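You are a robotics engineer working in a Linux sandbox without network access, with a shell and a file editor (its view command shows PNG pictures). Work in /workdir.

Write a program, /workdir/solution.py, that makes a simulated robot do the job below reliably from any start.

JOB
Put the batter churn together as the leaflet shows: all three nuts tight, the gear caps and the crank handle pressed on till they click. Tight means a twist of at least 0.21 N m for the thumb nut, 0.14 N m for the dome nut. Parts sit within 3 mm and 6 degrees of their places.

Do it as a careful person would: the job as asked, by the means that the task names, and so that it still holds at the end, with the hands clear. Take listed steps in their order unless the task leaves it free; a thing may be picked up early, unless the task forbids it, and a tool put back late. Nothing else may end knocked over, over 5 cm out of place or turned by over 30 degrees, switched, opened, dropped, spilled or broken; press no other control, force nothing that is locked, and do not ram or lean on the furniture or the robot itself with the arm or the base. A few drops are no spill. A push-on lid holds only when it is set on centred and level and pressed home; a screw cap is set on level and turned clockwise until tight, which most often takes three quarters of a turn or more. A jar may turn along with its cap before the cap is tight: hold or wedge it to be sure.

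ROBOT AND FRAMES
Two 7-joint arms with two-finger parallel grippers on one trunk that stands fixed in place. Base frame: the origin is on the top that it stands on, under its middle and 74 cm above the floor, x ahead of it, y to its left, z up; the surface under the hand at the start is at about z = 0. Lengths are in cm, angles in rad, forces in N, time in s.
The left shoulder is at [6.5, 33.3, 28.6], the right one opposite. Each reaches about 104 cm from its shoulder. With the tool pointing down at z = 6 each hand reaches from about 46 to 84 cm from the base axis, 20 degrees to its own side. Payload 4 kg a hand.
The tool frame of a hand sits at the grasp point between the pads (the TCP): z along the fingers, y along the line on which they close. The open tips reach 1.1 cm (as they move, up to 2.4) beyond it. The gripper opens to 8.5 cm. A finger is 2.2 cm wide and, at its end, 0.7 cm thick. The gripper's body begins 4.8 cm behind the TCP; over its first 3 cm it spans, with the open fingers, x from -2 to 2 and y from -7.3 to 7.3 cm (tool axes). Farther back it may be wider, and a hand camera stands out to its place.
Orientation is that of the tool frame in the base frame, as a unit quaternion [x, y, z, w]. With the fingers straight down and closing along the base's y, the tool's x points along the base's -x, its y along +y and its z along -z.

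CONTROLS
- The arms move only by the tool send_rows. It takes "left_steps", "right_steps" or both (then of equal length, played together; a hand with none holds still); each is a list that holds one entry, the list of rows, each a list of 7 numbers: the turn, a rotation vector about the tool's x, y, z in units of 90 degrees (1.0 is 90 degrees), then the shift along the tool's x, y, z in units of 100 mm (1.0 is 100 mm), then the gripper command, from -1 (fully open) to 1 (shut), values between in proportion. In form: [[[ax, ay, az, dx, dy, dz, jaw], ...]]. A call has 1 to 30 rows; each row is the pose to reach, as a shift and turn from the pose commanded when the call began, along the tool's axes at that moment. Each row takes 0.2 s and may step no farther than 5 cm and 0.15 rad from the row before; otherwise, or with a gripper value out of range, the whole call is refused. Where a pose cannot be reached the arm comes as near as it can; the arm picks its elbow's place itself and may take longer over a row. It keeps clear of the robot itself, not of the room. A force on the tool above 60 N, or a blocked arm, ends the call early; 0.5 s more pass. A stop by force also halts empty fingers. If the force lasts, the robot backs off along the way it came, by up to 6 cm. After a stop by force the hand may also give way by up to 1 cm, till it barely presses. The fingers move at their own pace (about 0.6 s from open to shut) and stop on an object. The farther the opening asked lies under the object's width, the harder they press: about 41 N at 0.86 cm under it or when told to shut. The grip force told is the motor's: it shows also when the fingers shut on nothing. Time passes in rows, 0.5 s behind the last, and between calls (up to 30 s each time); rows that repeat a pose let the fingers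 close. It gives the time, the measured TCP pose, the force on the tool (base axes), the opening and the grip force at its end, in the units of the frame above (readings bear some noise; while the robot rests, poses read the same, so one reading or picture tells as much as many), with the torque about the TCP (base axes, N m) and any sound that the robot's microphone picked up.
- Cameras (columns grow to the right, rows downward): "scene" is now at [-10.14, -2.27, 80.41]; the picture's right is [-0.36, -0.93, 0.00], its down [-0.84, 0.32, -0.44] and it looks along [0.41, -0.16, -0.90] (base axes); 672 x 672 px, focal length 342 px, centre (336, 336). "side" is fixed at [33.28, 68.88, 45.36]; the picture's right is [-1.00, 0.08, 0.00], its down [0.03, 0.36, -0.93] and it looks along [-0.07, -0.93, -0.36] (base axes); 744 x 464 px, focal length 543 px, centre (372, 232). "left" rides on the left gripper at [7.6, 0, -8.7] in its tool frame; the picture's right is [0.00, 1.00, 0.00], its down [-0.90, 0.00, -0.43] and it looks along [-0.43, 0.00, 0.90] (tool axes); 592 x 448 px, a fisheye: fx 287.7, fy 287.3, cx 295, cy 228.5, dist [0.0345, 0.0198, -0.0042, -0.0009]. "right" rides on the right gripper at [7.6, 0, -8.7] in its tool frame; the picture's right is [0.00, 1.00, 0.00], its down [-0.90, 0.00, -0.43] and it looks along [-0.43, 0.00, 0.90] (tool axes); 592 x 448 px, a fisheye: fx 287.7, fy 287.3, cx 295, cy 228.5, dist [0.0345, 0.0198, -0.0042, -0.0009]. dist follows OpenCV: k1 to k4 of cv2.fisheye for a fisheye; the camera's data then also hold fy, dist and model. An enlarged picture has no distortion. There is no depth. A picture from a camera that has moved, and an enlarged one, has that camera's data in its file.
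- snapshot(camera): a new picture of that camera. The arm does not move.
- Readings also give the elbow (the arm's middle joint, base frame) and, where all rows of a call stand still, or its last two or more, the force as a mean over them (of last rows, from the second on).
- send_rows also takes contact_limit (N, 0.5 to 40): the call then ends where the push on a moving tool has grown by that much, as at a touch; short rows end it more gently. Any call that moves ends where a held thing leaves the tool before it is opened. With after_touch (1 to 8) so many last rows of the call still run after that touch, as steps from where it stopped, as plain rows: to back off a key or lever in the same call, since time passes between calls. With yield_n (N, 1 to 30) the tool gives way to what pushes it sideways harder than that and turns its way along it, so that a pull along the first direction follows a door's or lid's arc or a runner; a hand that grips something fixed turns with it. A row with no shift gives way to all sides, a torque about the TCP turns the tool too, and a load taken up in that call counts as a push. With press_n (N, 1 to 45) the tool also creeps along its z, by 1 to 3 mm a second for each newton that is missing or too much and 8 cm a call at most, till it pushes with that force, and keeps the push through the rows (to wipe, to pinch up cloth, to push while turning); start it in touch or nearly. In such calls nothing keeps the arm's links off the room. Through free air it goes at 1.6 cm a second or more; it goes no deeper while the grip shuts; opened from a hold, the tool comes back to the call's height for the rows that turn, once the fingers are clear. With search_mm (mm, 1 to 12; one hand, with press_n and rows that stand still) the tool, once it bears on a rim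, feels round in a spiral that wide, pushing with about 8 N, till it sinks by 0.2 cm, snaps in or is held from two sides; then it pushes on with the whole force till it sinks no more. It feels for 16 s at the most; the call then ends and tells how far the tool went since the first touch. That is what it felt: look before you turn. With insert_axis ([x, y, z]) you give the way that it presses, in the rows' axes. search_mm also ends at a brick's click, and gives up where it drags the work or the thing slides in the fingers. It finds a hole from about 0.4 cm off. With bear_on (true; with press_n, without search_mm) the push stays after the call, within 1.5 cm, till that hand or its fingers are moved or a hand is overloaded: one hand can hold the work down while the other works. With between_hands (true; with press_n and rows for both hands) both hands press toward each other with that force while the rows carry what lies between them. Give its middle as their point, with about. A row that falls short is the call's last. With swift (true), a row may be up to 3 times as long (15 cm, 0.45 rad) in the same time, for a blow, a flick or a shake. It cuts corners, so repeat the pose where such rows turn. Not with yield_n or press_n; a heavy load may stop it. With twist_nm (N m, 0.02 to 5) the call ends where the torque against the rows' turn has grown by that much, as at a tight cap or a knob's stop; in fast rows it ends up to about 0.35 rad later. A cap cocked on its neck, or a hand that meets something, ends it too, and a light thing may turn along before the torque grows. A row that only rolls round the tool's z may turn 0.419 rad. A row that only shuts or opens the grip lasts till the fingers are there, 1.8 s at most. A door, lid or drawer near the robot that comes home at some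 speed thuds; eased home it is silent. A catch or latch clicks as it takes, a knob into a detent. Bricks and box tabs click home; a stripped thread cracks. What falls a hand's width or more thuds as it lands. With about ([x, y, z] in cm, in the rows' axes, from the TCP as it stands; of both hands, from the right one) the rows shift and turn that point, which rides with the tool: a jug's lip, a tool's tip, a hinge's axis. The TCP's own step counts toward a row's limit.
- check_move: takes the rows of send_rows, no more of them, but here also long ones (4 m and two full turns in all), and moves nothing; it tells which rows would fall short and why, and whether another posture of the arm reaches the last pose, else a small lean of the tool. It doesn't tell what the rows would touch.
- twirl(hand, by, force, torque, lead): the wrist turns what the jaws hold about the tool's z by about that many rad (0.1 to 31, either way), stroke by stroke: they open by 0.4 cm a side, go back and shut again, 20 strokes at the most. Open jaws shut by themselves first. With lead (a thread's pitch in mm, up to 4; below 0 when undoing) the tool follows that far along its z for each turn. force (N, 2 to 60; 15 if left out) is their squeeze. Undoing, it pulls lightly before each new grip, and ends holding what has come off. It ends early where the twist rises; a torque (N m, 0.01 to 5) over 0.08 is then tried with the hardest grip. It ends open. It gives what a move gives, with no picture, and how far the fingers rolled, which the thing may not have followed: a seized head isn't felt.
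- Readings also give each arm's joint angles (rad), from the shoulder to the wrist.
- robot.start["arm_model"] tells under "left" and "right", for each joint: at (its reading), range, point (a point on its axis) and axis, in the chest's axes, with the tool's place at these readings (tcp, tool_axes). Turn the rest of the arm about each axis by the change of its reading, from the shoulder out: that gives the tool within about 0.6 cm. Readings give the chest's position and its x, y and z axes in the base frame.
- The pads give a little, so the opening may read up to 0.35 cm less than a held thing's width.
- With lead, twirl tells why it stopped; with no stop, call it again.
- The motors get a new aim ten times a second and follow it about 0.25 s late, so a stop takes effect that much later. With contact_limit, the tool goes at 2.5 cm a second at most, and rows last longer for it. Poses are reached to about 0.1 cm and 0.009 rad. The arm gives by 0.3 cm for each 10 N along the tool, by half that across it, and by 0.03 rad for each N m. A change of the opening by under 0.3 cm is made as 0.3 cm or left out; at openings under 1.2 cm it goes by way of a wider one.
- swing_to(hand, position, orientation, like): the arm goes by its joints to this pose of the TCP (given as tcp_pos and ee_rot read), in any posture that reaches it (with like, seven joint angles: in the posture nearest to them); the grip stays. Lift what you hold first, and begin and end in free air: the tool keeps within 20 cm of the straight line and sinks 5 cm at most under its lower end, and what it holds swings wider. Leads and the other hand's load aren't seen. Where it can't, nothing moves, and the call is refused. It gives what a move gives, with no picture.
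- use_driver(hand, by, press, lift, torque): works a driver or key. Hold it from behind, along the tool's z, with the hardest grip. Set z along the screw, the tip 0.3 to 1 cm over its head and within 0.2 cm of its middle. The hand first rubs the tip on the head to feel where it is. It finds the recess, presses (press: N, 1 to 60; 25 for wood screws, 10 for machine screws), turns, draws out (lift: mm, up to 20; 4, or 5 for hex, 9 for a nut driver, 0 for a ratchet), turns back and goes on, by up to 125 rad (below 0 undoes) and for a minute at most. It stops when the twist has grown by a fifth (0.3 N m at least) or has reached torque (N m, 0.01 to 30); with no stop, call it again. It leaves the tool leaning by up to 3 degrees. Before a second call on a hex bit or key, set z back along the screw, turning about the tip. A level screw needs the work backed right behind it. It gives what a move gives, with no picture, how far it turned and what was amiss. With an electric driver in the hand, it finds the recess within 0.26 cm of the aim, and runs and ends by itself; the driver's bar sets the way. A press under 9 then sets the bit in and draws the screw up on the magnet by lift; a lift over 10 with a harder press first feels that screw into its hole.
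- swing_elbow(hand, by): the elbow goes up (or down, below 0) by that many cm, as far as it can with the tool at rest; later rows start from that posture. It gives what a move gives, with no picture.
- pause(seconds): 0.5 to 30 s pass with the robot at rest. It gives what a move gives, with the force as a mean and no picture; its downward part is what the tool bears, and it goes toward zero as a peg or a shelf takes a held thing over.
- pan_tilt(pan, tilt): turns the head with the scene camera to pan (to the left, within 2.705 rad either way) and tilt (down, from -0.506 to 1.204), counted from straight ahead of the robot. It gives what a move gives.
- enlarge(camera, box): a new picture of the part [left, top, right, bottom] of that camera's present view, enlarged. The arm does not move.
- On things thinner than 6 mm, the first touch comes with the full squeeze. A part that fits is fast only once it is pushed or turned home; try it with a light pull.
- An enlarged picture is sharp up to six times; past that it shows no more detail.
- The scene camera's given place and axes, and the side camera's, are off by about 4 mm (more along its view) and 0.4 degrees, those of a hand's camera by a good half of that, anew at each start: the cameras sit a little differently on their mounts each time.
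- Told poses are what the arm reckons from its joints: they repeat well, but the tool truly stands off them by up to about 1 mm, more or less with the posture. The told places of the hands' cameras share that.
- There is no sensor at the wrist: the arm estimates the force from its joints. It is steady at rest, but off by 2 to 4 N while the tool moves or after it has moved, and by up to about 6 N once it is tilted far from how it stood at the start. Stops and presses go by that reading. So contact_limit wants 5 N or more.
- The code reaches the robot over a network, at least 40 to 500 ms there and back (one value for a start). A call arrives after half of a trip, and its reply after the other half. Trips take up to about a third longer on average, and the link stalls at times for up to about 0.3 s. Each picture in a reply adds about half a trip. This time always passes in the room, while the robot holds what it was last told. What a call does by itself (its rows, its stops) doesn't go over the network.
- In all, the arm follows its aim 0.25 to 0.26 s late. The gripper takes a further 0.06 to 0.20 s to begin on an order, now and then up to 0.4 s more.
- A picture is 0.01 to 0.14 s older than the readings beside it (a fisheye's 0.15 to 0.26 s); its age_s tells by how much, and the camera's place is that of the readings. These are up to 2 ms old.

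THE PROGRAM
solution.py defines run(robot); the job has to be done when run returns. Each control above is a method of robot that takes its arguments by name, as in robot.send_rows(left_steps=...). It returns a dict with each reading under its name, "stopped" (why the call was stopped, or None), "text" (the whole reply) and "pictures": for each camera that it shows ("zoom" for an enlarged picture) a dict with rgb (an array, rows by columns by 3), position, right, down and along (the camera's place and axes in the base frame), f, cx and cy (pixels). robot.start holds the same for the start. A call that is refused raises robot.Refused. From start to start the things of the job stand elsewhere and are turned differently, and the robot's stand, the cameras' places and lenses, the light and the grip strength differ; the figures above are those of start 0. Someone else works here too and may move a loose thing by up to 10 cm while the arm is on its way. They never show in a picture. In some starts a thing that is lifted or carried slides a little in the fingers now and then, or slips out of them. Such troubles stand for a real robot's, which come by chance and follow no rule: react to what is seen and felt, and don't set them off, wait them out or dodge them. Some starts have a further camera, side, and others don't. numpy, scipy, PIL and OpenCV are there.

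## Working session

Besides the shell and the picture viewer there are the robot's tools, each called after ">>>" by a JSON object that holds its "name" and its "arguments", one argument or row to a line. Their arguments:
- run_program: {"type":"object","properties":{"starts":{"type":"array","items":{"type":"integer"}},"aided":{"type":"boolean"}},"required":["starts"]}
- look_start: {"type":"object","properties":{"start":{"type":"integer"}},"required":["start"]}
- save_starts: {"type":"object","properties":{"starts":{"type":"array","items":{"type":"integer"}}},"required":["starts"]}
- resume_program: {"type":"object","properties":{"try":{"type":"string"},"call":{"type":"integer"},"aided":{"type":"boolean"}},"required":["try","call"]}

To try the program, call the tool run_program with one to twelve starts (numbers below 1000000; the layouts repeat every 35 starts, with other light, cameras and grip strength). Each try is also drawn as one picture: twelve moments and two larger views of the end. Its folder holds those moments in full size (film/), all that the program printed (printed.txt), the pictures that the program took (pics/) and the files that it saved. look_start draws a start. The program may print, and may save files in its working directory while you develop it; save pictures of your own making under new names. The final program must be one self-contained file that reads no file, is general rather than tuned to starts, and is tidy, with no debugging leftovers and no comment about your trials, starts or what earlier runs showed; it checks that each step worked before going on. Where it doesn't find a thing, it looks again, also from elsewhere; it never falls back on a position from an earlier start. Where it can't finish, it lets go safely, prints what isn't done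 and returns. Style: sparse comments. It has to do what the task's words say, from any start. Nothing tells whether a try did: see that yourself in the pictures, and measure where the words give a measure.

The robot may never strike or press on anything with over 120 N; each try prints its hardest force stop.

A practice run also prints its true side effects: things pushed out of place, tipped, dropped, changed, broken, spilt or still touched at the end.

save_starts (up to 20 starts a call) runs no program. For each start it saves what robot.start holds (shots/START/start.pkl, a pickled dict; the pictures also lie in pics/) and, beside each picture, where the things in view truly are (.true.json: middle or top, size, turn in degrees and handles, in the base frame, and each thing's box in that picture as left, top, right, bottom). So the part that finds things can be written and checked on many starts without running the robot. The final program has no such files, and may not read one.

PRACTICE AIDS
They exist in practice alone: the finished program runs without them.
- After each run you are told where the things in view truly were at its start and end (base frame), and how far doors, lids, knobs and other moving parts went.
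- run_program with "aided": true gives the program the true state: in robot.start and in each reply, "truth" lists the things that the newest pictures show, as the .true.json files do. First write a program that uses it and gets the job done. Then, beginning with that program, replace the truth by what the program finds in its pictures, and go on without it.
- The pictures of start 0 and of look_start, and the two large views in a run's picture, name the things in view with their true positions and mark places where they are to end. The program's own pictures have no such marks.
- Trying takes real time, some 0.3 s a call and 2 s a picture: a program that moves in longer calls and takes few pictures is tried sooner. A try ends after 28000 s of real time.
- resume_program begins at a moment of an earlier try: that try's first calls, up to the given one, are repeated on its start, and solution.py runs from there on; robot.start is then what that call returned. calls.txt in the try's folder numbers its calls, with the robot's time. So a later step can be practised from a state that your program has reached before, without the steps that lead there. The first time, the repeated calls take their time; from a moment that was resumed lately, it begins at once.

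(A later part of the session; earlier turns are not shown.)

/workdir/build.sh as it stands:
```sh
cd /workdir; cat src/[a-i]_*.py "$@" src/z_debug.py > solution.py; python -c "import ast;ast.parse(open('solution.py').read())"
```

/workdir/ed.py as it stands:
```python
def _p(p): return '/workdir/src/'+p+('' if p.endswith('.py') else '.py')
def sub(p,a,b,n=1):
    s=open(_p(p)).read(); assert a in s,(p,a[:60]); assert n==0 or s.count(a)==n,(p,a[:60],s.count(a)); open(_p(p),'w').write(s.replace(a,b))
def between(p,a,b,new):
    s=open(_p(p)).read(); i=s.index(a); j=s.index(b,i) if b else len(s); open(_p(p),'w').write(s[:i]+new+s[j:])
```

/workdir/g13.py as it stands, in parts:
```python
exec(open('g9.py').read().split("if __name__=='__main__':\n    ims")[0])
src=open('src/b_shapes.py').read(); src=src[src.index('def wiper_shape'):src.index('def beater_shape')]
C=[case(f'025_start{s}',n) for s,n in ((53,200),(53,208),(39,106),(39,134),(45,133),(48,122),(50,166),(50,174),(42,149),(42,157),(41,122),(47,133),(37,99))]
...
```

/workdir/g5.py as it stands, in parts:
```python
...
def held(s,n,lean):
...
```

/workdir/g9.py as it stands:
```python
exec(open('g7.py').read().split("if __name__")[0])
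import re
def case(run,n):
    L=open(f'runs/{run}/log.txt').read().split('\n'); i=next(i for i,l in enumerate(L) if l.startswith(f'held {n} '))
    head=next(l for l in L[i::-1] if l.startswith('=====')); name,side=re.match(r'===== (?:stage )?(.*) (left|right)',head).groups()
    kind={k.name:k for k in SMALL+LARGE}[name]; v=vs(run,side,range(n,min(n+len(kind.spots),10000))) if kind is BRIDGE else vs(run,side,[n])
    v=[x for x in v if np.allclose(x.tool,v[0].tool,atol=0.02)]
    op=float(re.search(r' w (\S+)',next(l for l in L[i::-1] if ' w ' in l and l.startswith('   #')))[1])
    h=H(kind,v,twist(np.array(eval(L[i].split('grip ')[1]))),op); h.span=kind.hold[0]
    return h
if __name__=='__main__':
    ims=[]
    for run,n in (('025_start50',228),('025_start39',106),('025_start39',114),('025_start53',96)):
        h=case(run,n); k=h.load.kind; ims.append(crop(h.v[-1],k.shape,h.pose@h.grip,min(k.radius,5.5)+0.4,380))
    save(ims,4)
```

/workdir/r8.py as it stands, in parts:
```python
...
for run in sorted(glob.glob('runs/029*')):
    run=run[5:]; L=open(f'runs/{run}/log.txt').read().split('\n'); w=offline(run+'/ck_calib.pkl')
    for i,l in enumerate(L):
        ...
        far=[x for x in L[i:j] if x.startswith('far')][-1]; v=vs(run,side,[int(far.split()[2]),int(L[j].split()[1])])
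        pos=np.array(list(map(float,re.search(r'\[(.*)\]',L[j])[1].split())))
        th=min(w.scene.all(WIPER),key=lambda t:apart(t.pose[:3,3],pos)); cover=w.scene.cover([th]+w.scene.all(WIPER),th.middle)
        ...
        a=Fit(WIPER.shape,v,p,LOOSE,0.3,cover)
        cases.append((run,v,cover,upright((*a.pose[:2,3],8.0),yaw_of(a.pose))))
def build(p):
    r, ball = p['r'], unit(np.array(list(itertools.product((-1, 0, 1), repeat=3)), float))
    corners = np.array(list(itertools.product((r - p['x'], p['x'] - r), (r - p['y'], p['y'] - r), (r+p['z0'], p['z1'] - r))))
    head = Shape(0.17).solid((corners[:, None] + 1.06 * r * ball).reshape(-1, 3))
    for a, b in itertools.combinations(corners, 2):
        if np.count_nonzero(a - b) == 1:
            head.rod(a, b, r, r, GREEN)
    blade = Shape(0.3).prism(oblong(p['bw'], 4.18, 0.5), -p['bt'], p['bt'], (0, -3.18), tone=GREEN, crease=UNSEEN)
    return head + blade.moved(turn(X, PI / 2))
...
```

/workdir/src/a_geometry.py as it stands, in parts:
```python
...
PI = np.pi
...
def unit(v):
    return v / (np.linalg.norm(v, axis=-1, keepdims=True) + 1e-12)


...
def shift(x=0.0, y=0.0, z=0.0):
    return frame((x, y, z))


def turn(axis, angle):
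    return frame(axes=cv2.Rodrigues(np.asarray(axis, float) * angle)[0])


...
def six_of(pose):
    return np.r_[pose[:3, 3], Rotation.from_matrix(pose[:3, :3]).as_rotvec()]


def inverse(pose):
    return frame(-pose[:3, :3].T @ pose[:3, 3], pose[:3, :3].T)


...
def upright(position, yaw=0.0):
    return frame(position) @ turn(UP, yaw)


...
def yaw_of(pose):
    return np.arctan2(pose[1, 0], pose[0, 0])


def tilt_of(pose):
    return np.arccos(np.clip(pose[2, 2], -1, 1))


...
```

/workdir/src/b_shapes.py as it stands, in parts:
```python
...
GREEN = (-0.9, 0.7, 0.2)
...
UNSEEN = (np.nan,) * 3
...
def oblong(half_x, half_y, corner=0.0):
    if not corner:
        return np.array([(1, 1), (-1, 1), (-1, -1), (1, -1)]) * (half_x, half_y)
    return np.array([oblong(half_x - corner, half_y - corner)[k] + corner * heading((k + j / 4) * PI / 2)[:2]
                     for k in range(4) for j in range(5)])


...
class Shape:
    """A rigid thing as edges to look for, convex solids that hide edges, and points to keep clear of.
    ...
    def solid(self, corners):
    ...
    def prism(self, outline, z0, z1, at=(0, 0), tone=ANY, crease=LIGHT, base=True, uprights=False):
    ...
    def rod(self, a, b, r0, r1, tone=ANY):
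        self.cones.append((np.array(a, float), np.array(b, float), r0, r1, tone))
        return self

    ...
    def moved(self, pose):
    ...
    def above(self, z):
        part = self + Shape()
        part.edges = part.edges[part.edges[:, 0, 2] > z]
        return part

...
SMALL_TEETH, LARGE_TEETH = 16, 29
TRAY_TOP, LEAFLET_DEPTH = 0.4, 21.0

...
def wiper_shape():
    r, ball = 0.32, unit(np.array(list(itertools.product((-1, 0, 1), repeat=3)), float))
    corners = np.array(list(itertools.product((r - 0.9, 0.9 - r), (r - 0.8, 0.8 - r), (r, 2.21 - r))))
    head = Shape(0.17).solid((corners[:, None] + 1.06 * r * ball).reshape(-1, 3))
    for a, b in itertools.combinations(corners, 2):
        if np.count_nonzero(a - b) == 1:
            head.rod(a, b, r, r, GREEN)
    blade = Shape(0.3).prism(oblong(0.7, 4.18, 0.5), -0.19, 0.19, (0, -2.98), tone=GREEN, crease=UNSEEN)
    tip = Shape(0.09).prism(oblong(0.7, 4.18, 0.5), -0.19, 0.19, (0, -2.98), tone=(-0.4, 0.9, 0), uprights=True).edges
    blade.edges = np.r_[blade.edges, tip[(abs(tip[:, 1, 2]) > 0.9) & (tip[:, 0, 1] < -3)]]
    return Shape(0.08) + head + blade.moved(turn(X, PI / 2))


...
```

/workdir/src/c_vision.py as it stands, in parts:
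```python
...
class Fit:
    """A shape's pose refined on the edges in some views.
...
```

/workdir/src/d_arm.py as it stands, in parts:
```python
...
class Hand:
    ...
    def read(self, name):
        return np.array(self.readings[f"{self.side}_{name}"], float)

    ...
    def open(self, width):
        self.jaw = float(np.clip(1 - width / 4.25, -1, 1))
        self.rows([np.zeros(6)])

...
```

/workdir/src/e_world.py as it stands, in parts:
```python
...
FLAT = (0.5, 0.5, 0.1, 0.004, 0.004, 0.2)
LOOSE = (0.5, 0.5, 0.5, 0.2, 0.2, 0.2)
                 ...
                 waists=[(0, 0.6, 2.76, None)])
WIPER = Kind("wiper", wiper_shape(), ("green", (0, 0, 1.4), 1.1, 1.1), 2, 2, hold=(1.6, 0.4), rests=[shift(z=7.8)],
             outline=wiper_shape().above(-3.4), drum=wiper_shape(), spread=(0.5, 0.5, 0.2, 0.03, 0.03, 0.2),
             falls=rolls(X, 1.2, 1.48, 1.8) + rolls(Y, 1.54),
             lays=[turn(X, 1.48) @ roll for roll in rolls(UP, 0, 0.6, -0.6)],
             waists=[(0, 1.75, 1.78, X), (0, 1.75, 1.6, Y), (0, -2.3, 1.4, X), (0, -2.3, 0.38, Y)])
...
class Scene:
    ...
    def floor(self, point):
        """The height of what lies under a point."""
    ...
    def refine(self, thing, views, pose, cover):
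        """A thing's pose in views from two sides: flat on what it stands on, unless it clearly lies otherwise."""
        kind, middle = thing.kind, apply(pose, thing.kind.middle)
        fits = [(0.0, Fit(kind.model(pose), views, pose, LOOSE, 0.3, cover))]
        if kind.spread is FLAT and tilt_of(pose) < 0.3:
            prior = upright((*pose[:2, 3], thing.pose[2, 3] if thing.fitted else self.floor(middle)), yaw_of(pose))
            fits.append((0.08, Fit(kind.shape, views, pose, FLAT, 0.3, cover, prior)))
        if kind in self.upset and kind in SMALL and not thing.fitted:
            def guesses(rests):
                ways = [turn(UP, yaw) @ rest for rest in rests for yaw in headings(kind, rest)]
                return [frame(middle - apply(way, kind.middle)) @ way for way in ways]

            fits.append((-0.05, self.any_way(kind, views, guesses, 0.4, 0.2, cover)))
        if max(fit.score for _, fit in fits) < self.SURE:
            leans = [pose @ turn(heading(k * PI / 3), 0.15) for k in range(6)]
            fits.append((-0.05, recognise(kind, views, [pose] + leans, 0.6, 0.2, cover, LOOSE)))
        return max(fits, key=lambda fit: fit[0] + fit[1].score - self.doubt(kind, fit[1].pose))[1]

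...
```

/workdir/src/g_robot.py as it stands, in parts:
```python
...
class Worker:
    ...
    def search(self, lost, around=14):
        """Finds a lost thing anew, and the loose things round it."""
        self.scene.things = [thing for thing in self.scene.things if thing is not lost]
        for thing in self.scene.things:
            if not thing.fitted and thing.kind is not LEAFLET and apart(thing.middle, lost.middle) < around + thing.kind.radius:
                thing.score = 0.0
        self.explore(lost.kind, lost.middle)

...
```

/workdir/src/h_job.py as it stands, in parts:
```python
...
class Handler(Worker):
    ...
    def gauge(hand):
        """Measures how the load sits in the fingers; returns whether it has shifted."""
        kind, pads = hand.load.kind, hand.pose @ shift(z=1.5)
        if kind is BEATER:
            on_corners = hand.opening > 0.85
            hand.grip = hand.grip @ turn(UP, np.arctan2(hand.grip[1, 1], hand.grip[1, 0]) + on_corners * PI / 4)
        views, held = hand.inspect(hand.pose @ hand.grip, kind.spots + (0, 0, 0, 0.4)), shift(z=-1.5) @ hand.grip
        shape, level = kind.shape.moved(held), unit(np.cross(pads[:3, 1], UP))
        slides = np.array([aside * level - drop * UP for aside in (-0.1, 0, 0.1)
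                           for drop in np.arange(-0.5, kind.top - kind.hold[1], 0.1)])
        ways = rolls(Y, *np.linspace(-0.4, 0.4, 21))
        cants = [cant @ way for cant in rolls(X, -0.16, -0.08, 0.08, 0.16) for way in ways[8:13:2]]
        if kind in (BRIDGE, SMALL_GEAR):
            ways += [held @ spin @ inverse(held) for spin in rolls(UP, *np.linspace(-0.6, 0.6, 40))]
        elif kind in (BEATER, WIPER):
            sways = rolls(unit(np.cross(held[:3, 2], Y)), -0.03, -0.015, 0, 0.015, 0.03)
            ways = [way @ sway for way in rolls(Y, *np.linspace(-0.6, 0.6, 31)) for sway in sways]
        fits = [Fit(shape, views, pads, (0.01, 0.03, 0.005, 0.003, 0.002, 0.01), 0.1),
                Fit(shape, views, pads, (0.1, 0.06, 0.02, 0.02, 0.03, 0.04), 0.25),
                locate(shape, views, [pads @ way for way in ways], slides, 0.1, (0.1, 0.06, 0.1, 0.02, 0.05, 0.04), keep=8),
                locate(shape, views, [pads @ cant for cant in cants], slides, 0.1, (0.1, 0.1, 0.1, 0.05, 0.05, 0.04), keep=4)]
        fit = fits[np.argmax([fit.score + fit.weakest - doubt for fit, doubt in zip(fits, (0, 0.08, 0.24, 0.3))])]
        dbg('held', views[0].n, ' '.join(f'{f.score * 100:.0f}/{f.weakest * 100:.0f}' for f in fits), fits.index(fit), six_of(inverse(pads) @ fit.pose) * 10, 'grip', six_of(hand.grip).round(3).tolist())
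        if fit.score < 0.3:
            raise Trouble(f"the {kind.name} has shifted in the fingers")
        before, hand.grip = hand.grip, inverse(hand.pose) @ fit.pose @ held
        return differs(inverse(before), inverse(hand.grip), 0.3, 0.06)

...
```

```bash
cd /workdir; cat > r11.py <<'E'
exec(open('r8.py').read().split("def build")[0].replace("8.0),yaw","7.8),yaw"))
def build(p):
    r, ball = p['r'], unit(np.array(list(itertools.product((-1, 0, 1), repeat=3)), float))
    corners = np.array(list(itertools.product((r - p['x'], p['x'] - r), (r - p['y'], p['y'] - r), (r+p['z0'], p['z1'] - r))))
    head = Shape(0.17).solid((corners[:, None] + 1.06 * r * ball).reshape(-1, 3))
    for a, b in itertools.combinations(corners, 2):
        if np.count_nonzero(a - b) == 1:
            head.rod(a, b, r, r, GREEN)
    o=oblong(p['bw'], 4.18, p['c']); at=(0,-2.98+p['tip'])
    blade = Shape(0.3).prism(o, -p['bt'], p['bt'], at, tone=GREEN, crease=UNSEEN)
    tip = Shape(0.09).prism(o, -p['bt'], p['bt'], at, tone=(-0.4, 0.9, 0), uprights=True).edges
    blade.edges = np.r_[blade.edges, tip[(abs(tip[:, 1, 2]) > 0.9) & (tip[:, 0, 1] < -3)]]
    return Shape(0.1)+head + blade.moved(turn(X, PI / 2))
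p=dict(r=.32,x=.9,y=.8,z0=0,z1=2.21,bw=.7,bt=.19,tip=0,c=.5)
s0=build(p); held=[]
for run,v,cover,pose in cases:
    L=open(f'runs/{run}/log.txt').read().split('\n'); i=next(i for i,l in enumerate(L) if l.startswith(f'near {v[1].n} '))
    n=int(next(l for l in L[i:] if l.startswith('held')).split()[1]); h=case(run,n)
    old=np.array(list(map(float,re.search(r'\[(.*)\]',L[i])[1].split())))
    P=Fit(s0,v,pose,(0.2,0.2,0.01,0.004,0.004,0.05),0.15,cover).pose
    # tool pose at the grip: straight below the lifted one
    T=h.pose@h.grip; T0=shift(z=old[2]-T[2,3])@h.pose
    g=inverse(T0)@P; g[1,3]=h.grip[1,3]
    held.append((h.v,h.pose@g,run,n))
def merit(p):
    s=build(p); a=[Fit(s,v,pose,(0.2,0.2,0.01,0.004,0.004,0.05),0.15,cover) for run,v,cover,pose in cases]
    b=[Fit(s,v,pose,(0.03,0.05,0.03,0.01,0.01,0.01),0.15) for v,pose,*_ in held]
    return np.mean([f.score for f in a])+np.mean([f.score+f.weakest for f in b])/2
best=merit(p); print(best)
for step in (0.04,0.02,0.02):
    for k in p:
        for d in (step,-step):
            got=False
            while True:
                q=dict(p); q[k]=round(p[k]+d,3); m=merit(q)
                if m>best+0.003: best,p,got=m,q,True
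                else: break
            if got: break
    print(round(best,3),p,flush=True)
s=build(p)
for (run,v,cover,pose),(hv,hp,_,n) in zip(cases,held):
    f=Fit(s,v,pose,LOOSE,0.3,cover); g=Fit(s,hv,hp,(0.1,0.06,0.1,0.02,0.05,0.04),0.25); print(run,n,round(f.score,2),f.pose[:3,3],round(tilt_of(f.pose),3),round(g.score,2),round(g.weakest,2),six_of(inverse(hp)@g.pose)*10)
E
timeout 570 python r11.py
```

```text
1.3142172475546647
1.33 {'r': 0.32, 'x': 0.9, 'y': 0.8, 'z0': 0.04, 'z1': 2.21, 'bw': 0.7, 'bt': 0.19, 'tip': 0, 'c': 0.5}
1.33 {'r': 0.32, 'x': 0.9, 'y': 0.8, 'z0': 0.04, 'z1': 2.21, 'bw': 0.7, 'bt': 0.19, 'tip': 0, 'c': 0.5}
1.33 {'r': 0.32, 'x': 0.9, 'y': 0.8, 'z0': 0.04, 'z1': 2.21, 'bw': 0.7, 'bt': 0.19, 'tip': 0, 'c': 0.5}
029_start106 103 0.79 [ 41.82 -19.82   7.79] 0.014 0.75 0.43 [ 0.45  0.09 -0.1   0.03 -0.02 -0.09]
029_start106 111 0.78 [ 41.56 -25.27   7.85] 0.009 0.84 0.69 [-0.28  0.03  0.24  0.03 -0.   -0.07]
029_start107 106 0.69 [ 47.23 -33.55   7.89] 0.013 0.65 0.32 [0.26 0.12 0.14 0.03 0.01 0.05]
029_start107 114 0.61 [ 46.   -28.16   7.8 ] 0.003 0.81 0.69 [-0.14 -0.02  0.08  0.04  0.1   0.01]
029_start108 133 0.59 [ 46.39 -59.49   7.89] 0.024 0.69 0.39 [ 0.3   0.04  0.1  -0.03  0.    0.07]
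029_start108 141 0.71 [ 46.37 -53.95   7.81] 0.018 0.76 0.63 [ 0.04  0.07  0.28 -0.06  0.04  0.03]
029_start112 120 0.78 [ 46.37 -31.06   7.79] 0.006 0.83 0.71 [ 0.54  0.19  0.18  0.    0.01 -0.02]
029_start112 128 0.79 [ 46.41 -25.55   7.83] 0.008 0.83 0.72 [-0.12  0.18  0.27  0.   -0.01 -0.03]
029_start120 144 0.72 [ 48.47 -47.01   7.88] 0.005 0.6 0.35 [ 0.34  0.25  0.1  -0.07 -0.   -0.03]
029_start120 152 0.68 [ 47.75 -41.53   7.75] 0.035 0.74 0.59 [-0.02  0.17  0.28 -0.11  0.07  0.14]
029_start30 135 0.82 [ 44.46 -28.06   7.74] 0.011 0.83 0.67 [-0.04  0.23 -0.32  0.04 -0.02 -0.05]
029_start30 143 0.68 [ 44.79 -22.57   7.73] 0.01 0.84 0.67 [-0.06  0.44 -0.05  0.   -0.05 -0.06]
029_start31 113 0.73 [ 40.2  -22.46   7.76] 0.004 0.71 0.42 [ 0.01  0.19 -0.05 -0.02  0.    0.1 ]
029_start31 121 0.68 [ 40.92 -27.88   7.78] 0.025 0.74 0.63 [-0.13 -0.42  0.02 -0.    0.05  0.16]
029_start32 97 0.78 [ 41.65 -21.93   7.79] 0.005 0.74 0.41 [-0.24  0.27  0.17  0.01 -0.    0.12]
029_start32 105 0.73 [ 41.33 -27.39   7.81] 0.003 0.83 0.7 [-0.2   0.19  0.37 -0.02 -0.    0.1 ]
029_start33 173 0.63 [ 39.31 -61.3    7.79] 0.009 0.79 0.66 [-0.05  0.1  -0.51  0.02  0.06 -0.03]
029_start33 181 0.66 [ 39.83 -55.87   7.78] 0.016 0.66 0.55 [-0.01  0.11  0.24 -0.01  0.07  0.08]
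029_start34 114 0.7 [ 35.88 -40.33   7.81] 0.004 0.62 0.38 [ 0.01 -0.06 -0.02 -0.11  0.02 -0.03]
029_start34 122 0.64 [ 35.9  -34.84   7.72] 0.016 0.79 0.62 [ 0.06 -0.04  0.   -0.07  0.05  0.15]
```

```bash
cd /workdir; python - <<'E'
from ed import *
sub('b_shapes','return Shape(0.08) + head','return Shape(0.1) + head')
sub('b_shapes','TRAY_TOP, LEAFLET_DEPTH = 0.4, 21.0','TRAY_TOP, RACKED_WIPER_Z, LEAFLET_DEPTH = 0.4, 7.8, 21.0')
sub('e_world','''hold=(1.6, 0.4), rests=[shift(z=7.8)],
             outline=wiper_shape().above(-3.4), drum=wiper_shape(), spread=(0.5, 0.5, 0.2, 0.03, 0.03, 0.2),
             falls=''','''hold=(1.6, 0.4),
             rests=[shift(z=RACKED_WIPER_Z)], outline=wiper_shape().above(-3.4), drum=wiper_shape(),
             spread=(0.5, 0.5, 0.2, 0.03, 0.03, 0.2), falls=''')
sub('e_world','''        if kind.spread is FLAT and tilt_of(pose) < 0.3:
            prior = upright((*pose[:2, 3], thing.pose[2, 3] if thing.fitted else self.floor(middle)), yaw_of(pose))
''','''        racked = kind is WIPER and abs(pose[2, 3] - RACKED_WIPER_Z) < 0.35
        if (racked or kind.spread is FLAT) and tilt_of(pose) < 0.3:
            height = RACKED_WIPER_Z if racked else thing.pose[2, 3] if thing.fitted else self.floor(middle)
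            prior = upright((*pose[:2, 3], height), yaw_of(pose))
''')
sub('h_job','''        fit = fits[np.argmax([fit.score + fit.weakest - doubt for fit, doubt in zip(fits, (0, 0.08, 0.24, 0.3))])]
''','''        doubts = [doubt + 0.4 * max(0, fit.pose[2, 3] - pads[2, 3] - 0.1) for fit, doubt in zip(fits, (0, 0.08, 0.24, 0.3))]
        fit = fits[np.argmax([fit.score + fit.weakest - doubt for fit, doubt in zip(fits, doubts)])]
''')
E
sh build.sh; cat src/x_chaos.py; cat ev.sh
```

```text
_P={'wiper':0.35,'gear cap':0.35,'crank handle':0.55,'dome nut':0.55,'crank arm':0.45,'large gear':0.35,'small gear':0.2,'thumb nut':0.15,'beater':0.15,'bridge':0.25,'bowl':0.1}
_take=Handler.take; _C={}
def _chaos_take(s,plan):
    _take(s,plan)
    rng=_C.setdefault('rng',np.random.default_rng(int(abs(_START['left_tcp_pos'][0]*100+_START['right_tcp_pos'][1]*1000))))
    h,k=plan.hand,plan.thing.kind.name
    if k not in _C and rng.random()<_P[k]:
        _C[k]=1; up=rng.uniform(0,7); t=raised(h.aim,up)@turn(Y,rng.uniform(-.15,.15))
        if Space(s.scene,h).reach(t,h.opening,h.load_points)[1]>0.3: h.move(t)
        dbg('TRUTH CHAOS drop',k,round(up,1))
        load,h.load=h.load,None; h.open(h.span+1.5); h.load=load; h.open(0)
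Handler.take=_chaos_take
_SI=Seat.__init__
def _si(s,*a,**k):
    _SI(s,*a,**k)
    if len(s.ways)==2 and _C['rng'].random()<0.6: s.ways=[w@turn(UP,PI/2) for w in s.ways]; dbg('TRUTH CHAOS crank across')
Seat.__init__=_si
# events only
for r in "$@"; do echo "== $r"; grep -v '^  small\|^  large\|^vantage\|#settle' /workdir/runs/$r/log.txt | awk '/^=====/{h=$0; next} /^TRUTH|^SLIDE|^TROUBLE|REFUSED|thud|leant|crack|left the|^retrack|^searched|Error|^  File|^real/{ if(h!=""){print h; h=""}; print}' | grep -v '^TRUTH [0-9]* \(thumb\|dome\) nut \[\([^,]*, [^,]*\),.*-> \[\2,' | sed 's/  */ /g; s/\[ /[/g; s/ \]/]/g' | cut -c1-${W:-150}; done
```

>>> {"name": "run_program", "arguments": {
  "starts": [69,67,140,145,148,156,157,142,65,68],
  "aided": true
}}

```text
start 69: the program ran to its end; ended at 2057 s after 746 calls; force stops 0; side effects: none; picture: runs/030_start69/film.png
truly, at the start (base frame, cm): churn foot middle [19.0, -0.2, 6.3], turned -83.0 degrees; steel mixing bowl middle [32.7, 25.0, 3.8], turned -90.0 degrees; churn bridge middle [18.0, 32.0, 5.3], turned 91.0 degrees; wire beater middle [35.3, -14.6, 1.8], turned 107.0 degrees; bowl wiper middle [35.9, -34.9, 5.3], turned -90.0 degrees; small gear middle [17.6, -20.0, 1.3], turned -90.0 degrees; wire beater middle [39.8, -54.0, 1.6], turned 140.0 degrees; bowl wiper middle [35.9, -40.4, 5.3], turned -90.0 degrees; small gear middle [17.6, -25.6, 1.3], turned -90.0 degrees; large gear middle [25.9, -31.5, 2.7], turned -90.0 degrees; crank arm middle [23.6, -40.4, 1.7], turned -90.0 degrees; gear cap middle [22.9, -20.0, 1.1], turned -90.0 degrees; thumb nut middle [17.6, -31.2, 1.0], turned -90.0 degrees; gear cap middle [22.9, -25.0, 1.1], turned -90.0 degrees; thumb nut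 middle [17.6, -37.0, 1.0], turned -90.0 degrees; crank handle middle [17.6, -42.6, 2.2], turned -90.0 degrees
truly, at the end (base frame, cm): churn foot middle [19.0, -0.2, 6.3], turned -83.0 degrees; steel mixing bowl middle [18.9, -0.2, 5.2], turned -127.0 degrees; churn bridge middle [18.9, -0.2, 13.9], turned 97.0 degrees; wire beater middle [19.3, -3.6, 8.5], turned -174.0 degrees; bowl wiper middle [19.7, -6.5, 8.9], turned 97.0 degrees; small gear middle [19.3, -3.7, 13.0], turned -84.0 degrees; wire beater middle [18.4, 3.1, 8.5], turned -38.0 degrees; bowl wiper middle [18.1, 6.1, 8.9], turned 96.0 degrees; small gear middle [18.4, 3.1, 13.0], turned -128.0 degrees; large gear middle [18.9, -0.2, 14.4], turned -83.0 degrees; crank arm middle [19.2, -2.8, 16.7], turned -83.0 degrees; gear cap middle [19.3, -3.6, 14.6], turned -114.0 degrees; thumb nut middle [17.7, 10.5, 12.0], turned 143.0 degrees; gear cap middle [18.4, 3.1, 14.6], turned -92.0 degrees; thumb nut middle [20.3, -10.9, 12.0], turned -51.0 degrees; crank handle middle [19.6, -6.1, 18.1], turned -63.0 degrees
Setting right: the dome nut is not where it was.
The churn is assembled.

start 67: the program ran to its end; ended at 1913 s after 715 calls; force stops 0; side effects: none; picture: runs/030_start67/film.png
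truly, at the start (base frame, cm): churn foot middle [28.1, 16.2, 6.3], turned 84.0 degrees; steel mixing bowl middle [36.0, 44.4, 3.8], turned -74.0 degrees; churn bridge middle [17.0, 53.9, 5.3], turned 73.0 degrees; wire beater middle [40.5, 4.9, 1.8], turned -6.0 degrees; bowl wiper middle [41.7, -21.9, 5.3], turned -93.0 degrees; small gear middle [21.3, -6.3, 1.3], turned -86.0 degrees; wire beater middle [11.0, -2.1, 1.6], turned 70.0 degrees; bowl wiper middle [41.4, -27.4, 5.3], turned -93.0 degrees; small gear middle [21.6, -11.9, 1.3], turned -86.0 degrees; large gear middle [30.3, -17.2, 2.7], turned -86.0 degrees; crank arm middle [28.6, -26.2, 1.7], turned -86.0 degrees; gear cap middle [26.6, -5.9, 1.1], turned -86.0 degrees; thumb nut middle [22.0, -17.5, 1.0], turned -86.0 degrees; gear cap middle [26.9, -10.9, 1.1], turned -86.0 degrees; thumb nut middle [22.4, -23.2, 1.0], turned -86.0 degrees; crank handle middle [22.7, -28.8, 2.2], turned -86.0 degrees
truly, at the end (base frame, cm): churn foot middle [28.1, 16.2, 6.3], turned 84.0 degrees; steel mixing bowl middle [28.1, 16.3, 5.2], turned -161.0 degrees; churn bridge middle [28.1, 16.2, 13.9], turned 84.0 degrees; wire beater middle [27.8, 12.8, 8.5], turned 175.0 degrees; bowl wiper middle [28.9, 22.5, 8.9], turned -96.0 degrees; small gear middle [27.8, 12.8, 13.0], turned -94.0 degrees; wire beater middle [28.5, 19.6, 8.5], turned -6.0 degrees; bowl wiper middle [27.5, 9.9, 8.9], turned -96.0 degrees; small gear middle [28.5, 19.5, 13.0], turned -6.0 degrees; large gear middle [28.1, 16.2, 14.4], turned -7.0 degrees; crank arm middle [27.8, 13.5, 16.7], turned -98.0 degrees; gear cap middle [28.5, 19.6, 14.6], turned -46.0 degrees; thumb nut middle [29.3, 26.9, 12.0], turned -120.0 degrees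; gear cap middle [27.8, 12.8, 14.6], turned -41.0 degrees; thumb nut middle [26.9, 5.5, 12.0], turned -120.0 degrees; crank handle middle [27.4, 10.3, 18.1], turned -87.0 degrees
The churn is assembled.

start 140: the program ran to its end; ended at 2320 s after 765 calls; force stops 0; side effects: none; picture: runs/030_start140/film.png
truly, at the start (base frame, cm): churn foot middle [26.6, -16.4, 6.3], turned 82.0 degrees; steel mixing bowl middle [46.1, 12.8, 3.8], turned -68.0 degrees; churn bridge middle [18.4, 11.5, 4.1], turned -150.0 degrees; wire beater middle [44.0, -14.0, 1.8], turned 98.0 degrees; bowl wiper middle [44.5, -54.1, 5.3], turned -88.0 degrees; small gear middle [26.1, -43.6, 1.3], turned -105.0 degrees; wire beater middle [43.2, -28.0, 1.8], turned 133.0 degrees; bowl wiper middle [44.7, -59.6, 5.3], turned -88.0 degrees; small gear middle [24.7, -49.0, 1.3], turned -105.0 degrees; large gear middle [31.2, -56.8, 2.7], turned -105.0 degrees; crank arm middle [26.7, -64.9, 1.7], turned -105.0 degrees; gear cap middle [31.3, -45.0, 1.1], turned -105.0 degrees; thumb nut middle [23.3, -54.4, 1.0], turned -105.0 degrees; gear cap middle [30.0, -49.8, 1.1], turned -105.0 degrees; thumb nut middle [21.8, -60.0, 1.0], turned -105.0 degrees; crank handle middle [20.4, -65.5, 2.2], turned -105.0 degrees
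truly, at the end (base frame, cm): churn foot middle [26.6, -16.4, 6.3], turned 82.0 degrees; steel mixing bowl middle [26.5, -16.4, 5.2], turned -117.0 degrees; churn bridge middle [26.6, -16.4, 13.9], turned 83.0 degrees; wire beater middle [27.1, -13.1, 8.5], turned -11.0 degrees; bowl wiper middle [27.5, -10.1, 8.9], turned 83.0 degrees; small gear middle [27.1, -13.1, 13.0], turned 80.0 degrees; wire beater middle [26.2, -19.8, 8.5], turned 83.0 degrees; bowl wiper middle [25.8, -22.7, 8.9], turned 82.0 degrees; small gear middle [26.2, -19.8, 13.0], turned -7.0 degrees; large gear middle [26.6, -16.4, 14.4], turned -8.0 degrees; crank arm middle [27.1, -13.8, 16.7], turned 80.0 degrees; gear cap middle [27.1, -13.1, 14.6], turned 54.0 degrees; thumb nut middle [25.1, -27.1, 12.0], turned -111.0 degrees; gear cap middle [26.2, -19.8, 14.6], turned -97.0 degrees; thumb nut middle [28.1, -5.7, 12.0], turned -31.0 degrees; crank handle middle [27.7, -10.5, 18.1], turned 13.0 degrees
The churn is assembled.

start 145: the program ran to its end; ended at 2436 s after 808 calls; force stops 0; side effects: none; picture: runs/030_start145/film.png
truly, at the start (base frame, cm): churn foot middle [26.7, -17.1, 6.3], turned 115.0 degrees; steel mixing bowl middle [42.2, 17.9, 3.8], turned 44.0 degrees; churn bridge middle [16.3, 17.2, 5.0], turned -95.0 degrees; wire beater middle [56.3, -55.2, 1.6], turned -161.0 degrees; bowl wiper middle [42.0, -54.7, 5.3], turned -93.0 degrees; small gear middle [22.8, -38.0, 1.3], turned -87.0 degrees; wire beater middle [2.5, -61.8, 1.6], turned -161.0 degrees; bowl wiper middle [41.7, -60.2, 5.3], turned -93.0 degrees; small gear middle [23.1, -43.6, 1.3], turned -87.0 degrees; large gear middle [31.6, -49.1, 2.7], turned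 -87.0 degrees; crank arm middle [29.8, -58.1, 1.7], turned -87.0 degrees; gear cap middle [28.1, -37.8, 1.1], turned -87.0 degrees; thumb nut middle [23.3, -49.2, 1.0], turned -87.0 degrees; gear cap middle [28.3, -42.8, 1.1], turned -87.0 degrees; thumb nut middle [23.6, -55.0, 1.0], turned -87.0 degrees; crank handle middle [23.9, -60.6, 2.2], turned -87.0 degrees
truly, at the end (base frame, cm): churn foot middle [26.8, -17.1, 6.3], turned 115.0 degrees; steel mixing bowl middle [26.8, -17.1, 5.2], turned -8.0 degrees; churn bridge middle [26.8, -17.1, 13.9], turned -66.0 degrees; wire beater middle [28.2, -20.2, 8.5], turned -95.0 degrees; bowl wiper middle [29.4, -22.9, 8.9], turned -65.0 degrees; small gear middle [25.5, -14.0, 13.0], turned -19.0 degrees; wire beater middle [25.5, -14.1, 8.5], turned -20.0 degrees; bowl wiper middle [24.3, -11.4, 8.9], turned 114.0 degrees; small gear middle [28.2, -20.2, 13.0], turned 85.0 degrees; large gear middle [26.8, -17.1, 14.4], turned -66.0 degrees; crank arm middle [25.8, -14.7, 16.7], turned 112.0 degrees; gear cap middle [25.5, -14.1, 14.6], turned -48.0 degrees; thumb nut middle [31.2, -26.9, 12.0], turned -75.0 degrees; gear cap middle [28.2, -20.2, 14.6], turned -87.0 degrees; thumb nut middle [22.3, -7.3, 12.0], turned -44.0 degrees; crank handle middle [24.5, -11.6, 18.1], turned 30.0 degrees
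The churn is assembled.

start 148: the program ran to its end; ended at 2161 s after 786 calls; force stops 0; side effects: none; picture: runs/030_start148/film.png
truly, at the start (base frame, cm): churn foot middle [27.1, 14.3, 6.3], turned -96.0 degrees; steel mixing bowl middle [41.3, 45.6, 3.8], turned 86.0 degrees; churn bridge middle [16.9, 53.7, 5.3], turned -79.0 degrees; wire beater middle [41.4, -39.3, 1.6], turned -134.0 degrees; bowl wiper middle [41.9, -18.6, 5.3], turned -87.0 degrees; small gear middle [22.6, -5.0, 1.3], turned -90.0 degrees; wire beater middle [55.1, -19.4, 1.6], turned -10.0 degrees; bowl wiper middle [42.2, -24.1, 5.3], turned -87.0 degrees; small gear middle [22.6, -10.6, 1.3], turned -90.0 degrees; large gear middle [30.9, -16.5, 2.7], turned -90.0 degrees; crank arm middle [28.6, -25.4, 1.7], turned -90.0 degrees; gear cap middle [27.9, -5.0, 1.1], turned -90.0 degrees; thumb nut middle [22.6, -16.2, 1.0], turned -90.0 degrees; gear cap middle [27.9, -10.0, 1.1], turned -90.0 degrees; thumb nut middle [22.6, -22.0, 1.0], turned -90.0 degrees; crank handle middle [22.6, -27.6, 2.2], turned -90.0 degrees
truly, at the end (base frame, cm): churn foot middle [27.0, 14.3, 6.3], turned -96.0 degrees; steel mixing bowl middle [27.0, 14.4, 5.2], turned -8.0 degrees; churn bridge middle [27.0, 14.3, 13.9], turned -97.0 degrees; wire beater middle [27.4, 17.7, 8.5], turned -67.0 degrees; bowl wiper middle [27.8, 20.6, 8.9], turned -98.0 degrees; small gear middle [26.7, 11.0, 13.0], turned -142.0 degrees; wire beater middle [26.6, 11.0, 8.5], turned 129.0 degrees; bowl wiper middle [26.2, 8.1, 8.9], turned -97.0 degrees; small gear middle [27.4, 17.8, 13.0], turned -67.0 degrees; large gear middle [27.0, 14.3, 14.4], turned -6.0 degrees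; crank arm middle [26.8, 11.7, 16.6], turned -96.0 degrees; gear cap middle [26.6, 11.0, 14.6], turned -137.0 degrees; thumb nut middle [28.2, 25.0, 12.0], turned -77.0 degrees; gear cap middle [27.4, 17.7, 14.6], turned -82.0 degrees; thumb nut middle [25.8, 3.6, 12.0], turned -154.0 degrees; crank handle middle [26.4, 8.4, 18.1], turned -69.0 degrees
Setting right: the thumb nut is not tight on its seat.
Setting right: the thumb nut is not where it was.
Setting right: there is no free way for the arm.
Setting right: there is no free way for the arm.
Setting right: the dome nut is not tight on its seat.
The churn is assembled.

start 156: the program ran to its end; ended at 2194 s after 768 calls; force stops 0; side effects: none; picture: runs/030_start156/film.png
truly, at the start (base frame, cm): churn foot middle [42.6, -11.4, 6.3], turned -84.0 degrees; steel mixing bowl middle [38.0, 18.2, 3.8], turned 31.0 degrees; churn bridge middle [12.4, 1.4, 4.7], turned 108.0 degrees; wire beater middle [26.2, -25.4, 1.8], turned 169.0 degrees; bowl wiper middle [45.4, -49.7, 5.3], turned -90.0 degrees; small gear middle [23.0, -38.6, 1.3], turned -83.0 degrees; wire beater middle [66.1, -47.0, 1.6], turned 171.0 degrees; bowl wiper middle [45.4, -55.2, 5.3], turned -90.0 degrees; small gear middle [23.7, -44.2, 1.3], turned -83.0 degrees; large gear middle [32.7, -49.0, 2.7], turned -83.0 degrees; crank arm middle [31.6, -58.1, 1.7], turned -83.0 degrees; gear cap middle [28.2, -38.0, 1.1], turned -83.0 degrees; thumb nut middle [24.4, -49.8, 1.0], turned -83.0 degrees; gear cap middle [28.9, -42.9, 1.1], turned -83.0 degrees; thumb nut middle [25.2, -55.5, 1.0], turned -83.0 degrees; crank handle middle [25.9, -61.1, 2.2], turned -83.0 degrees
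truly, at the end (base frame, cm): churn foot middle [42.7, -11.4, 6.3], turned -84.0 degrees; steel mixing bowl middle [42.8, -11.4, 5.2], turned 13.0 degrees; churn bridge middle [42.7, -11.4, 13.9], turned -84.0 degrees; wire beater middle [43.1, -14.8, 8.5], turned 97.0 degrees; bowl wiper middle [42.0, -5.0, 8.9], turned 96.0 degrees; small gear middle [43.1, -14.8, 13.0], turned -83.0 degrees; wire beater middle [42.4, -8.0, 8.5], turned 7.0 degrees; bowl wiper middle [43.3, -17.7, 8.9], turned 98.0 degrees; small gear middle [42.4, -8.0, 13.0], turned 7.0 degrees; large gear middle [42.6, -11.4, 14.4], turned -85.0 degrees; crank arm middle [42.4, -8.7, 16.6], turned 94.0 degrees; gear cap middle [43.1, -14.8, 14.6], turned -51.0 degrees; thumb nut middle [41.5, -0.7, 12.0], turned -76.0 degrees; gear cap middle [42.4, -8.0, 14.6], turned -63.0 degrees; thumb nut middle [43.8, -22.1, 12.0], turned -51.0 degrees; crank handle middle [42.2, -5.4, 18.1], turned 43.0 degrees
The churn is assembled.

start 157: the program ran to its end; ended at 2827 s after 949 calls; force stops 0; side effects: none; picture: runs/030_start157/film.png
truly, at the start (base frame, cm): churn foot middle [31.8, 9.5, 6.3], turned -84.0 degrees; steel mixing bowl middle [41.8, 36.5, 3.8], turned -92.0 degrees; churn bridge middle [21.4, 46.2, 4.4], turned -103.0 degrees; wire beater middle [46.7, 0.0, 1.8], turned 133.0 degrees; bowl wiper middle [43.9, -28.3, 5.3], turned -96.0 degrees; small gear middle [16.6, -14.8, 1.3], turned -72.0 degrees; wire beater middle [65.3, -22.6, 1.6], turned -39.0 degrees; bowl wiper middle [43.3, -33.8, 5.3], turned -96.0 degrees; small gear middle [18.3, -20.2, 1.3], turned -72.0 degrees; large gear middle [28.0, -23.2, 2.7], turned -72.0 degrees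; crank arm middle [28.6, -32.4, 1.7], turned -72.0 degrees; gear cap middle [21.6, -13.2, 1.1], turned -72.0 degrees; thumb nut middle [20.1, -25.5, 1.0], turned -72.0 degrees; gear cap middle [23.2, -17.9, 1.1], turned -72.0 degrees; thumb nut middle [21.9, -31.0, 1.0], turned -72.0 degrees; crank handle middle [23.6, -36.3, 2.2], turned -72.0 degrees
truly, at the end (base frame, cm): churn foot middle [31.8, 9.5, 6.3], turned -84.0 degrees; steel mixing bowl middle [31.7, 9.5, 5.2], turned -156.0 degrees; churn bridge middle [31.8, 9.6, 13.9], turned 97.0 degrees; wire beater middle [31.4, 12.9, 8.5], turned -8.0 degrees; bowl wiper middle [32.6, 3.4, 8.9], turned -83.0 degrees; small gear middle [31.4, 12.9, 13.0], turned -98.0 degrees; wire beater middle [32.2, 6.3, 8.5], turned 141.0 degrees; bowl wiper middle [31.1, 15.8, 8.9], turned -84.0 degrees; small gear middle [32.2, 6.2, 13.0], turned -39.0 degrees; large gear middle [3.2, -7.1, 1.6], turned 31.0 degrees; crank arm middle [28.6, -32.4, 1.7], turned -72.0 degrees; gear cap middle [32.2, 6.3, 14.6], turned -66.0 degrees; thumb nut middle [33.0, -1.2, 12.0], turned -121.0 degrees; gear cap middle [31.4, 12.9, 14.6], turned -19.0 degrees; thumb nut middle [30.6, 20.3, 12.0], turned -77.0 degrees; crank handle middle [23.6, -36.3, 2.2], turned -72.0 degrees
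Setting right: the bridge has moved.
Setting right: the large gear has slipped out of the fingers.
Setting right: the large gear is not rightly in the fingers.
Setting right: the large gear is not where it was.
Setting right: no large gear is to be seen.
Setting right: no large gear is to be seen.
Setting right: the large gear is not where it was.
Setting right: the large gear seems to lie where no hand can take it.
Setting right: the large gear seems to lie where no hand can take it.
Setting right: the large gear seems to lie where no hand can take it.
Setting right: the large gear seems to lie where no hand can take it.
Setting right: the large gear is not where it was.
Setting right: the large gear is not where it was.
Stopped, as it went wrong 12 times. Not done: large gear, crank arm, dome nut, crank handle.

start 142: the program ran to its end; ended at 2051 s after 742 calls; force stops 0; side effects: none; picture: runs/030_start142/film.png
truly, at the start (base frame, cm): churn foot middle [29.5, 14.5, 6.3], turned 12.0 degrees; steel mixing bowl middle [41.5, 36.9, 3.8], turned -99.0 degrees; churn bridge middle [18.0, 40.5, 4.7], turned -77.0 degrees; wire beater middle [52.3, -16.8, 1.6], turned 145.0 degrees; bowl wiper middle [46.0, -28.1, 5.3], turned -77.0 degrees; small gear middle [24.4, -1.3, 1.3], turned -96.0 degrees; wire beater middle [46.7, -4.7, 1.8], turned -110.0 degrees; bowl wiper middle [47.2, -33.5, 5.3], turned -77.0 degrees; small gear middle [23.8, -6.9, 1.3], turned -96.0 degrees; large gear middle [31.4, -13.7, 2.7], turned -96.0 degrees; crank arm middle [28.2, -22.3, 1.7], turned -96.0 degrees; gear cap middle [29.7, -1.9, 1.1], turned -96.0 degrees; thumb nut middle [23.2, -12.5, 1.0], turned -96.0 degrees; gear cap middle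 [29.1, -6.9, 1.1], turned -96.0 degrees; thumb nut middle [22.6, -18.3, 1.0], turned -96.0 degrees; crank handle middle [22.0, -23.8, 2.2], turned -96.0 degrees
truly, at the end (base frame, cm): churn foot middle [29.5, 14.5, 6.3], turned 12.0 degrees; steel mixing bowl middle [29.5, 14.5, 5.2], turned -140.0 degrees; churn bridge middle [29.6, 14.5, 13.9], turned 12.0 degrees; wire beater middle [32.8, 15.2, 8.5], turned -32.0 degrees; bowl wiper middle [35.7, 15.8, 8.9], turned 12.0 degrees; small gear middle [32.8, 15.2, 13.0], turned -32.0 degrees; wire beater middle [26.2, 13.7, 8.5], turned 102.0 degrees; bowl wiper middle [23.3, 13.2, 8.9], turned 12.0 degrees; small gear middle [26.1, 13.8, 13.0], turned -78.0 degrees; large gear middle [29.5, 14.5, 14.4], turned -78.0 degrees; crank arm middle [32.1, 15.2, 16.7], turned 13.0 degrees; gear cap middle [26.2, 13.7, 14.6], turned -42.0 degrees; thumb nut middle [19.0, 12.3, 12.0], turned -76.0 degrees; gear cap middle [32.8, 15.2, 14.6], turned -55.0 degrees; thumb nut middle [40.1, 16.8, 12.0], turned -101.0 degrees; crank handle middle [35.3, 15.9, 18.1], turned -65.0 degrees
Setting right: the crank handle is not where it was.
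The churn is assembled.

start 65: the program ran to its end; ended at 2156 s after 800 calls; force stops 0; side effects: none; picture: runs/030_start65/film.png
truly, at the start (base frame, cm): churn foot middle [24.8, 9.6, 6.3], turned 105.0 degrees; steel mixing bowl middle [40.5, 35.0, 3.8], turned -96.0 degrees; churn bridge middle [23.5, 38.7, 5.3], turned -94.0 degrees; wire beater middle [44.4, 13.0, 1.8], turned -17.0 degrees; bowl wiper middle [44.8, -22.6, 5.3], turned -94.0 degrees; small gear middle [23.0, -11.6, 1.3], turned -94.0 degrees; wire beater middle [46.4, -42.9, 1.6], turned -138.0 degrees; bowl wiper middle [44.4, -28.1, 5.3], turned -94.0 degrees; small gear middle [22.5, -17.2, 1.3], turned -94.0 degrees; large gear middle [30.4, -23.7, 2.7], turned -94.0 degrees; crank arm middle [27.4, -32.4, 1.7], turned -94.0 degrees; gear cap middle [28.3, -12.0, 1.1], turned -94.0 degrees; thumb nut middle [22.1, -22.8, 1.0], turned -94.0 degrees; gear cap middle [27.9, -17.0, 1.1], turned -94.0 degrees; thumb nut middle [21.7, -28.6, 1.0], turned -94.0 degrees; crank handle middle [21.2, -34.2, 2.2], turned -94.0 degrees
truly, at the end (base frame, cm): churn foot middle [24.8, 9.6, 6.3], turned 105.0 degrees; steel mixing bowl middle [24.8, 9.6, 5.2], turned -153.0 degrees; churn bridge middle [24.9, 9.6, 13.9], turned -75.0 degrees; wire beater middle [25.7, 6.3, 8.5], turned -165.0 degrees; bowl wiper middle [23.3, 15.8, 8.9], turned -76.0 degrees; small gear middle [25.8, 6.2, 13.0], turned -74.0 degrees; wire beater middle [24.0, 12.9, 8.5], turned -166.0 degrees; bowl wiper middle [26.4, 3.5, 8.9], turned -77.0 degrees; small gear middle [24.0, 12.9, 13.0], turned -76.0 degrees; large gear middle [24.9, 9.6, 14.4], turned -76.0 degrees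; crank arm middle [25.6, 7.0, 16.7], turned -76.0 degrees; thumb nut middle [22.1, 20.1, 12.0], turned -174.0 degrees; gear cap middle [24.0, 12.9, 14.6], turned -141.0 degrees; thumb nut middle [27.6, -0.8, 12.0], turned -114.0 degrees; crank handle middle [26.4, 3.8, 18.1], turned -80.0 degrees; dome nut middle [24.9, 9.6, 17.8], turned -4.0 degrees
Setting right: the beater has something in the way of the fingers.
Setting right: the small gear has moved.
Setting right: the gear cap has moved.
Setting right: the large gear has moved.
Setting right: the crank arm has moved.
Setting right: the crank handle has moved.
The churn is assembled.

start 68: the program ran to its end; ended at 2389 s after 755 calls; force stops 0; side effects: none; picture: runs/030_start68/film.png
truly, at the start (base frame, cm): churn foot middle [29.8, -22.9, 6.3], turned -2.0 degrees; steel mixing bowl middle [42.1, 14.4, 3.8], turned -96.0 degrees; churn bridge middle [35.9, -4.9, 3.7], turned 166.0 degrees; wire beater middle [54.8, -51.9, 1.6], turned -38.0 degrees; bowl wiper middle [39.9, -55.8, 5.3], turned -95.0 degrees; small gear middle [16.8, -41.2, 1.3], turned -93.0 degrees; wire beater middle [26.2, -72.9, 1.6], turned 151.0 degrees; bowl wiper middle [39.3, -61.3, 5.3], turned -95.0 degrees; small gear middle [16.5, -46.8, 1.3], turned -93.0 degrees; large gear middle [24.6, -53.1, 2.7], turned -93.0 degrees; crank arm middle [21.9, -61.9, 1.7], turned -93.0 degrees; gear cap middle [22.1, -41.5, 1.1], turned -93.0 degrees; thumb nut middle [16.3, -52.4, 1.0], turned -93.0 degrees; gear cap middle [21.9, -46.5, 1.1], turned -93.0 degrees; thumb nut middle [16.0, -58.2, 1.0], turned -93.0 degrees; crank handle middle [15.8, -63.8, 2.2], turned -93.0 degrees
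truly, at the end (base frame, cm): churn foot middle [29.8, -22.9, 6.3], turned -2.0 degrees; steel mixing bowl middle [29.8, -22.9, 5.2], turned -143.0 degrees; churn bridge middle [29.8, -22.9, 13.9], turned 178.0 degrees; wire beater middle [26.4, -22.9, 8.5], turned -47.0 degrees; bowl wiper middle [36.1, -23.0, 8.9], turned -1.0 degrees; small gear middle [26.4, -22.9, 13.0], turned 43.0 degrees; wire beater middle [33.2, -23.0, 8.5], turned -1.0 degrees; bowl wiper middle [23.4, -22.7, 8.9], turned 0.0 degrees; small gear middle [33.2, -23.0, 13.0], turned 0.0 degrees; large gear middle [29.8, -22.9, 14.4], turned -2.0 degrees; crank arm middle [32.4, -23.0, 16.7], turned -4.0 degrees; gear cap middle [26.4, -22.9, 14.6], turned -54.0 degrees; thumb nut middle [19.0, -22.6, 12.0], turned -27.0 degrees; gear cap middle [33.2, -23.0, 14.6], turned -32.0 degrees; thumb nut middle [40.6, -23.2, 12.0], turned -54.0 degrees; crank handle middle [35.7, -23.2, 18.1], turned -12.0 degrees
The churn is assembled.
```

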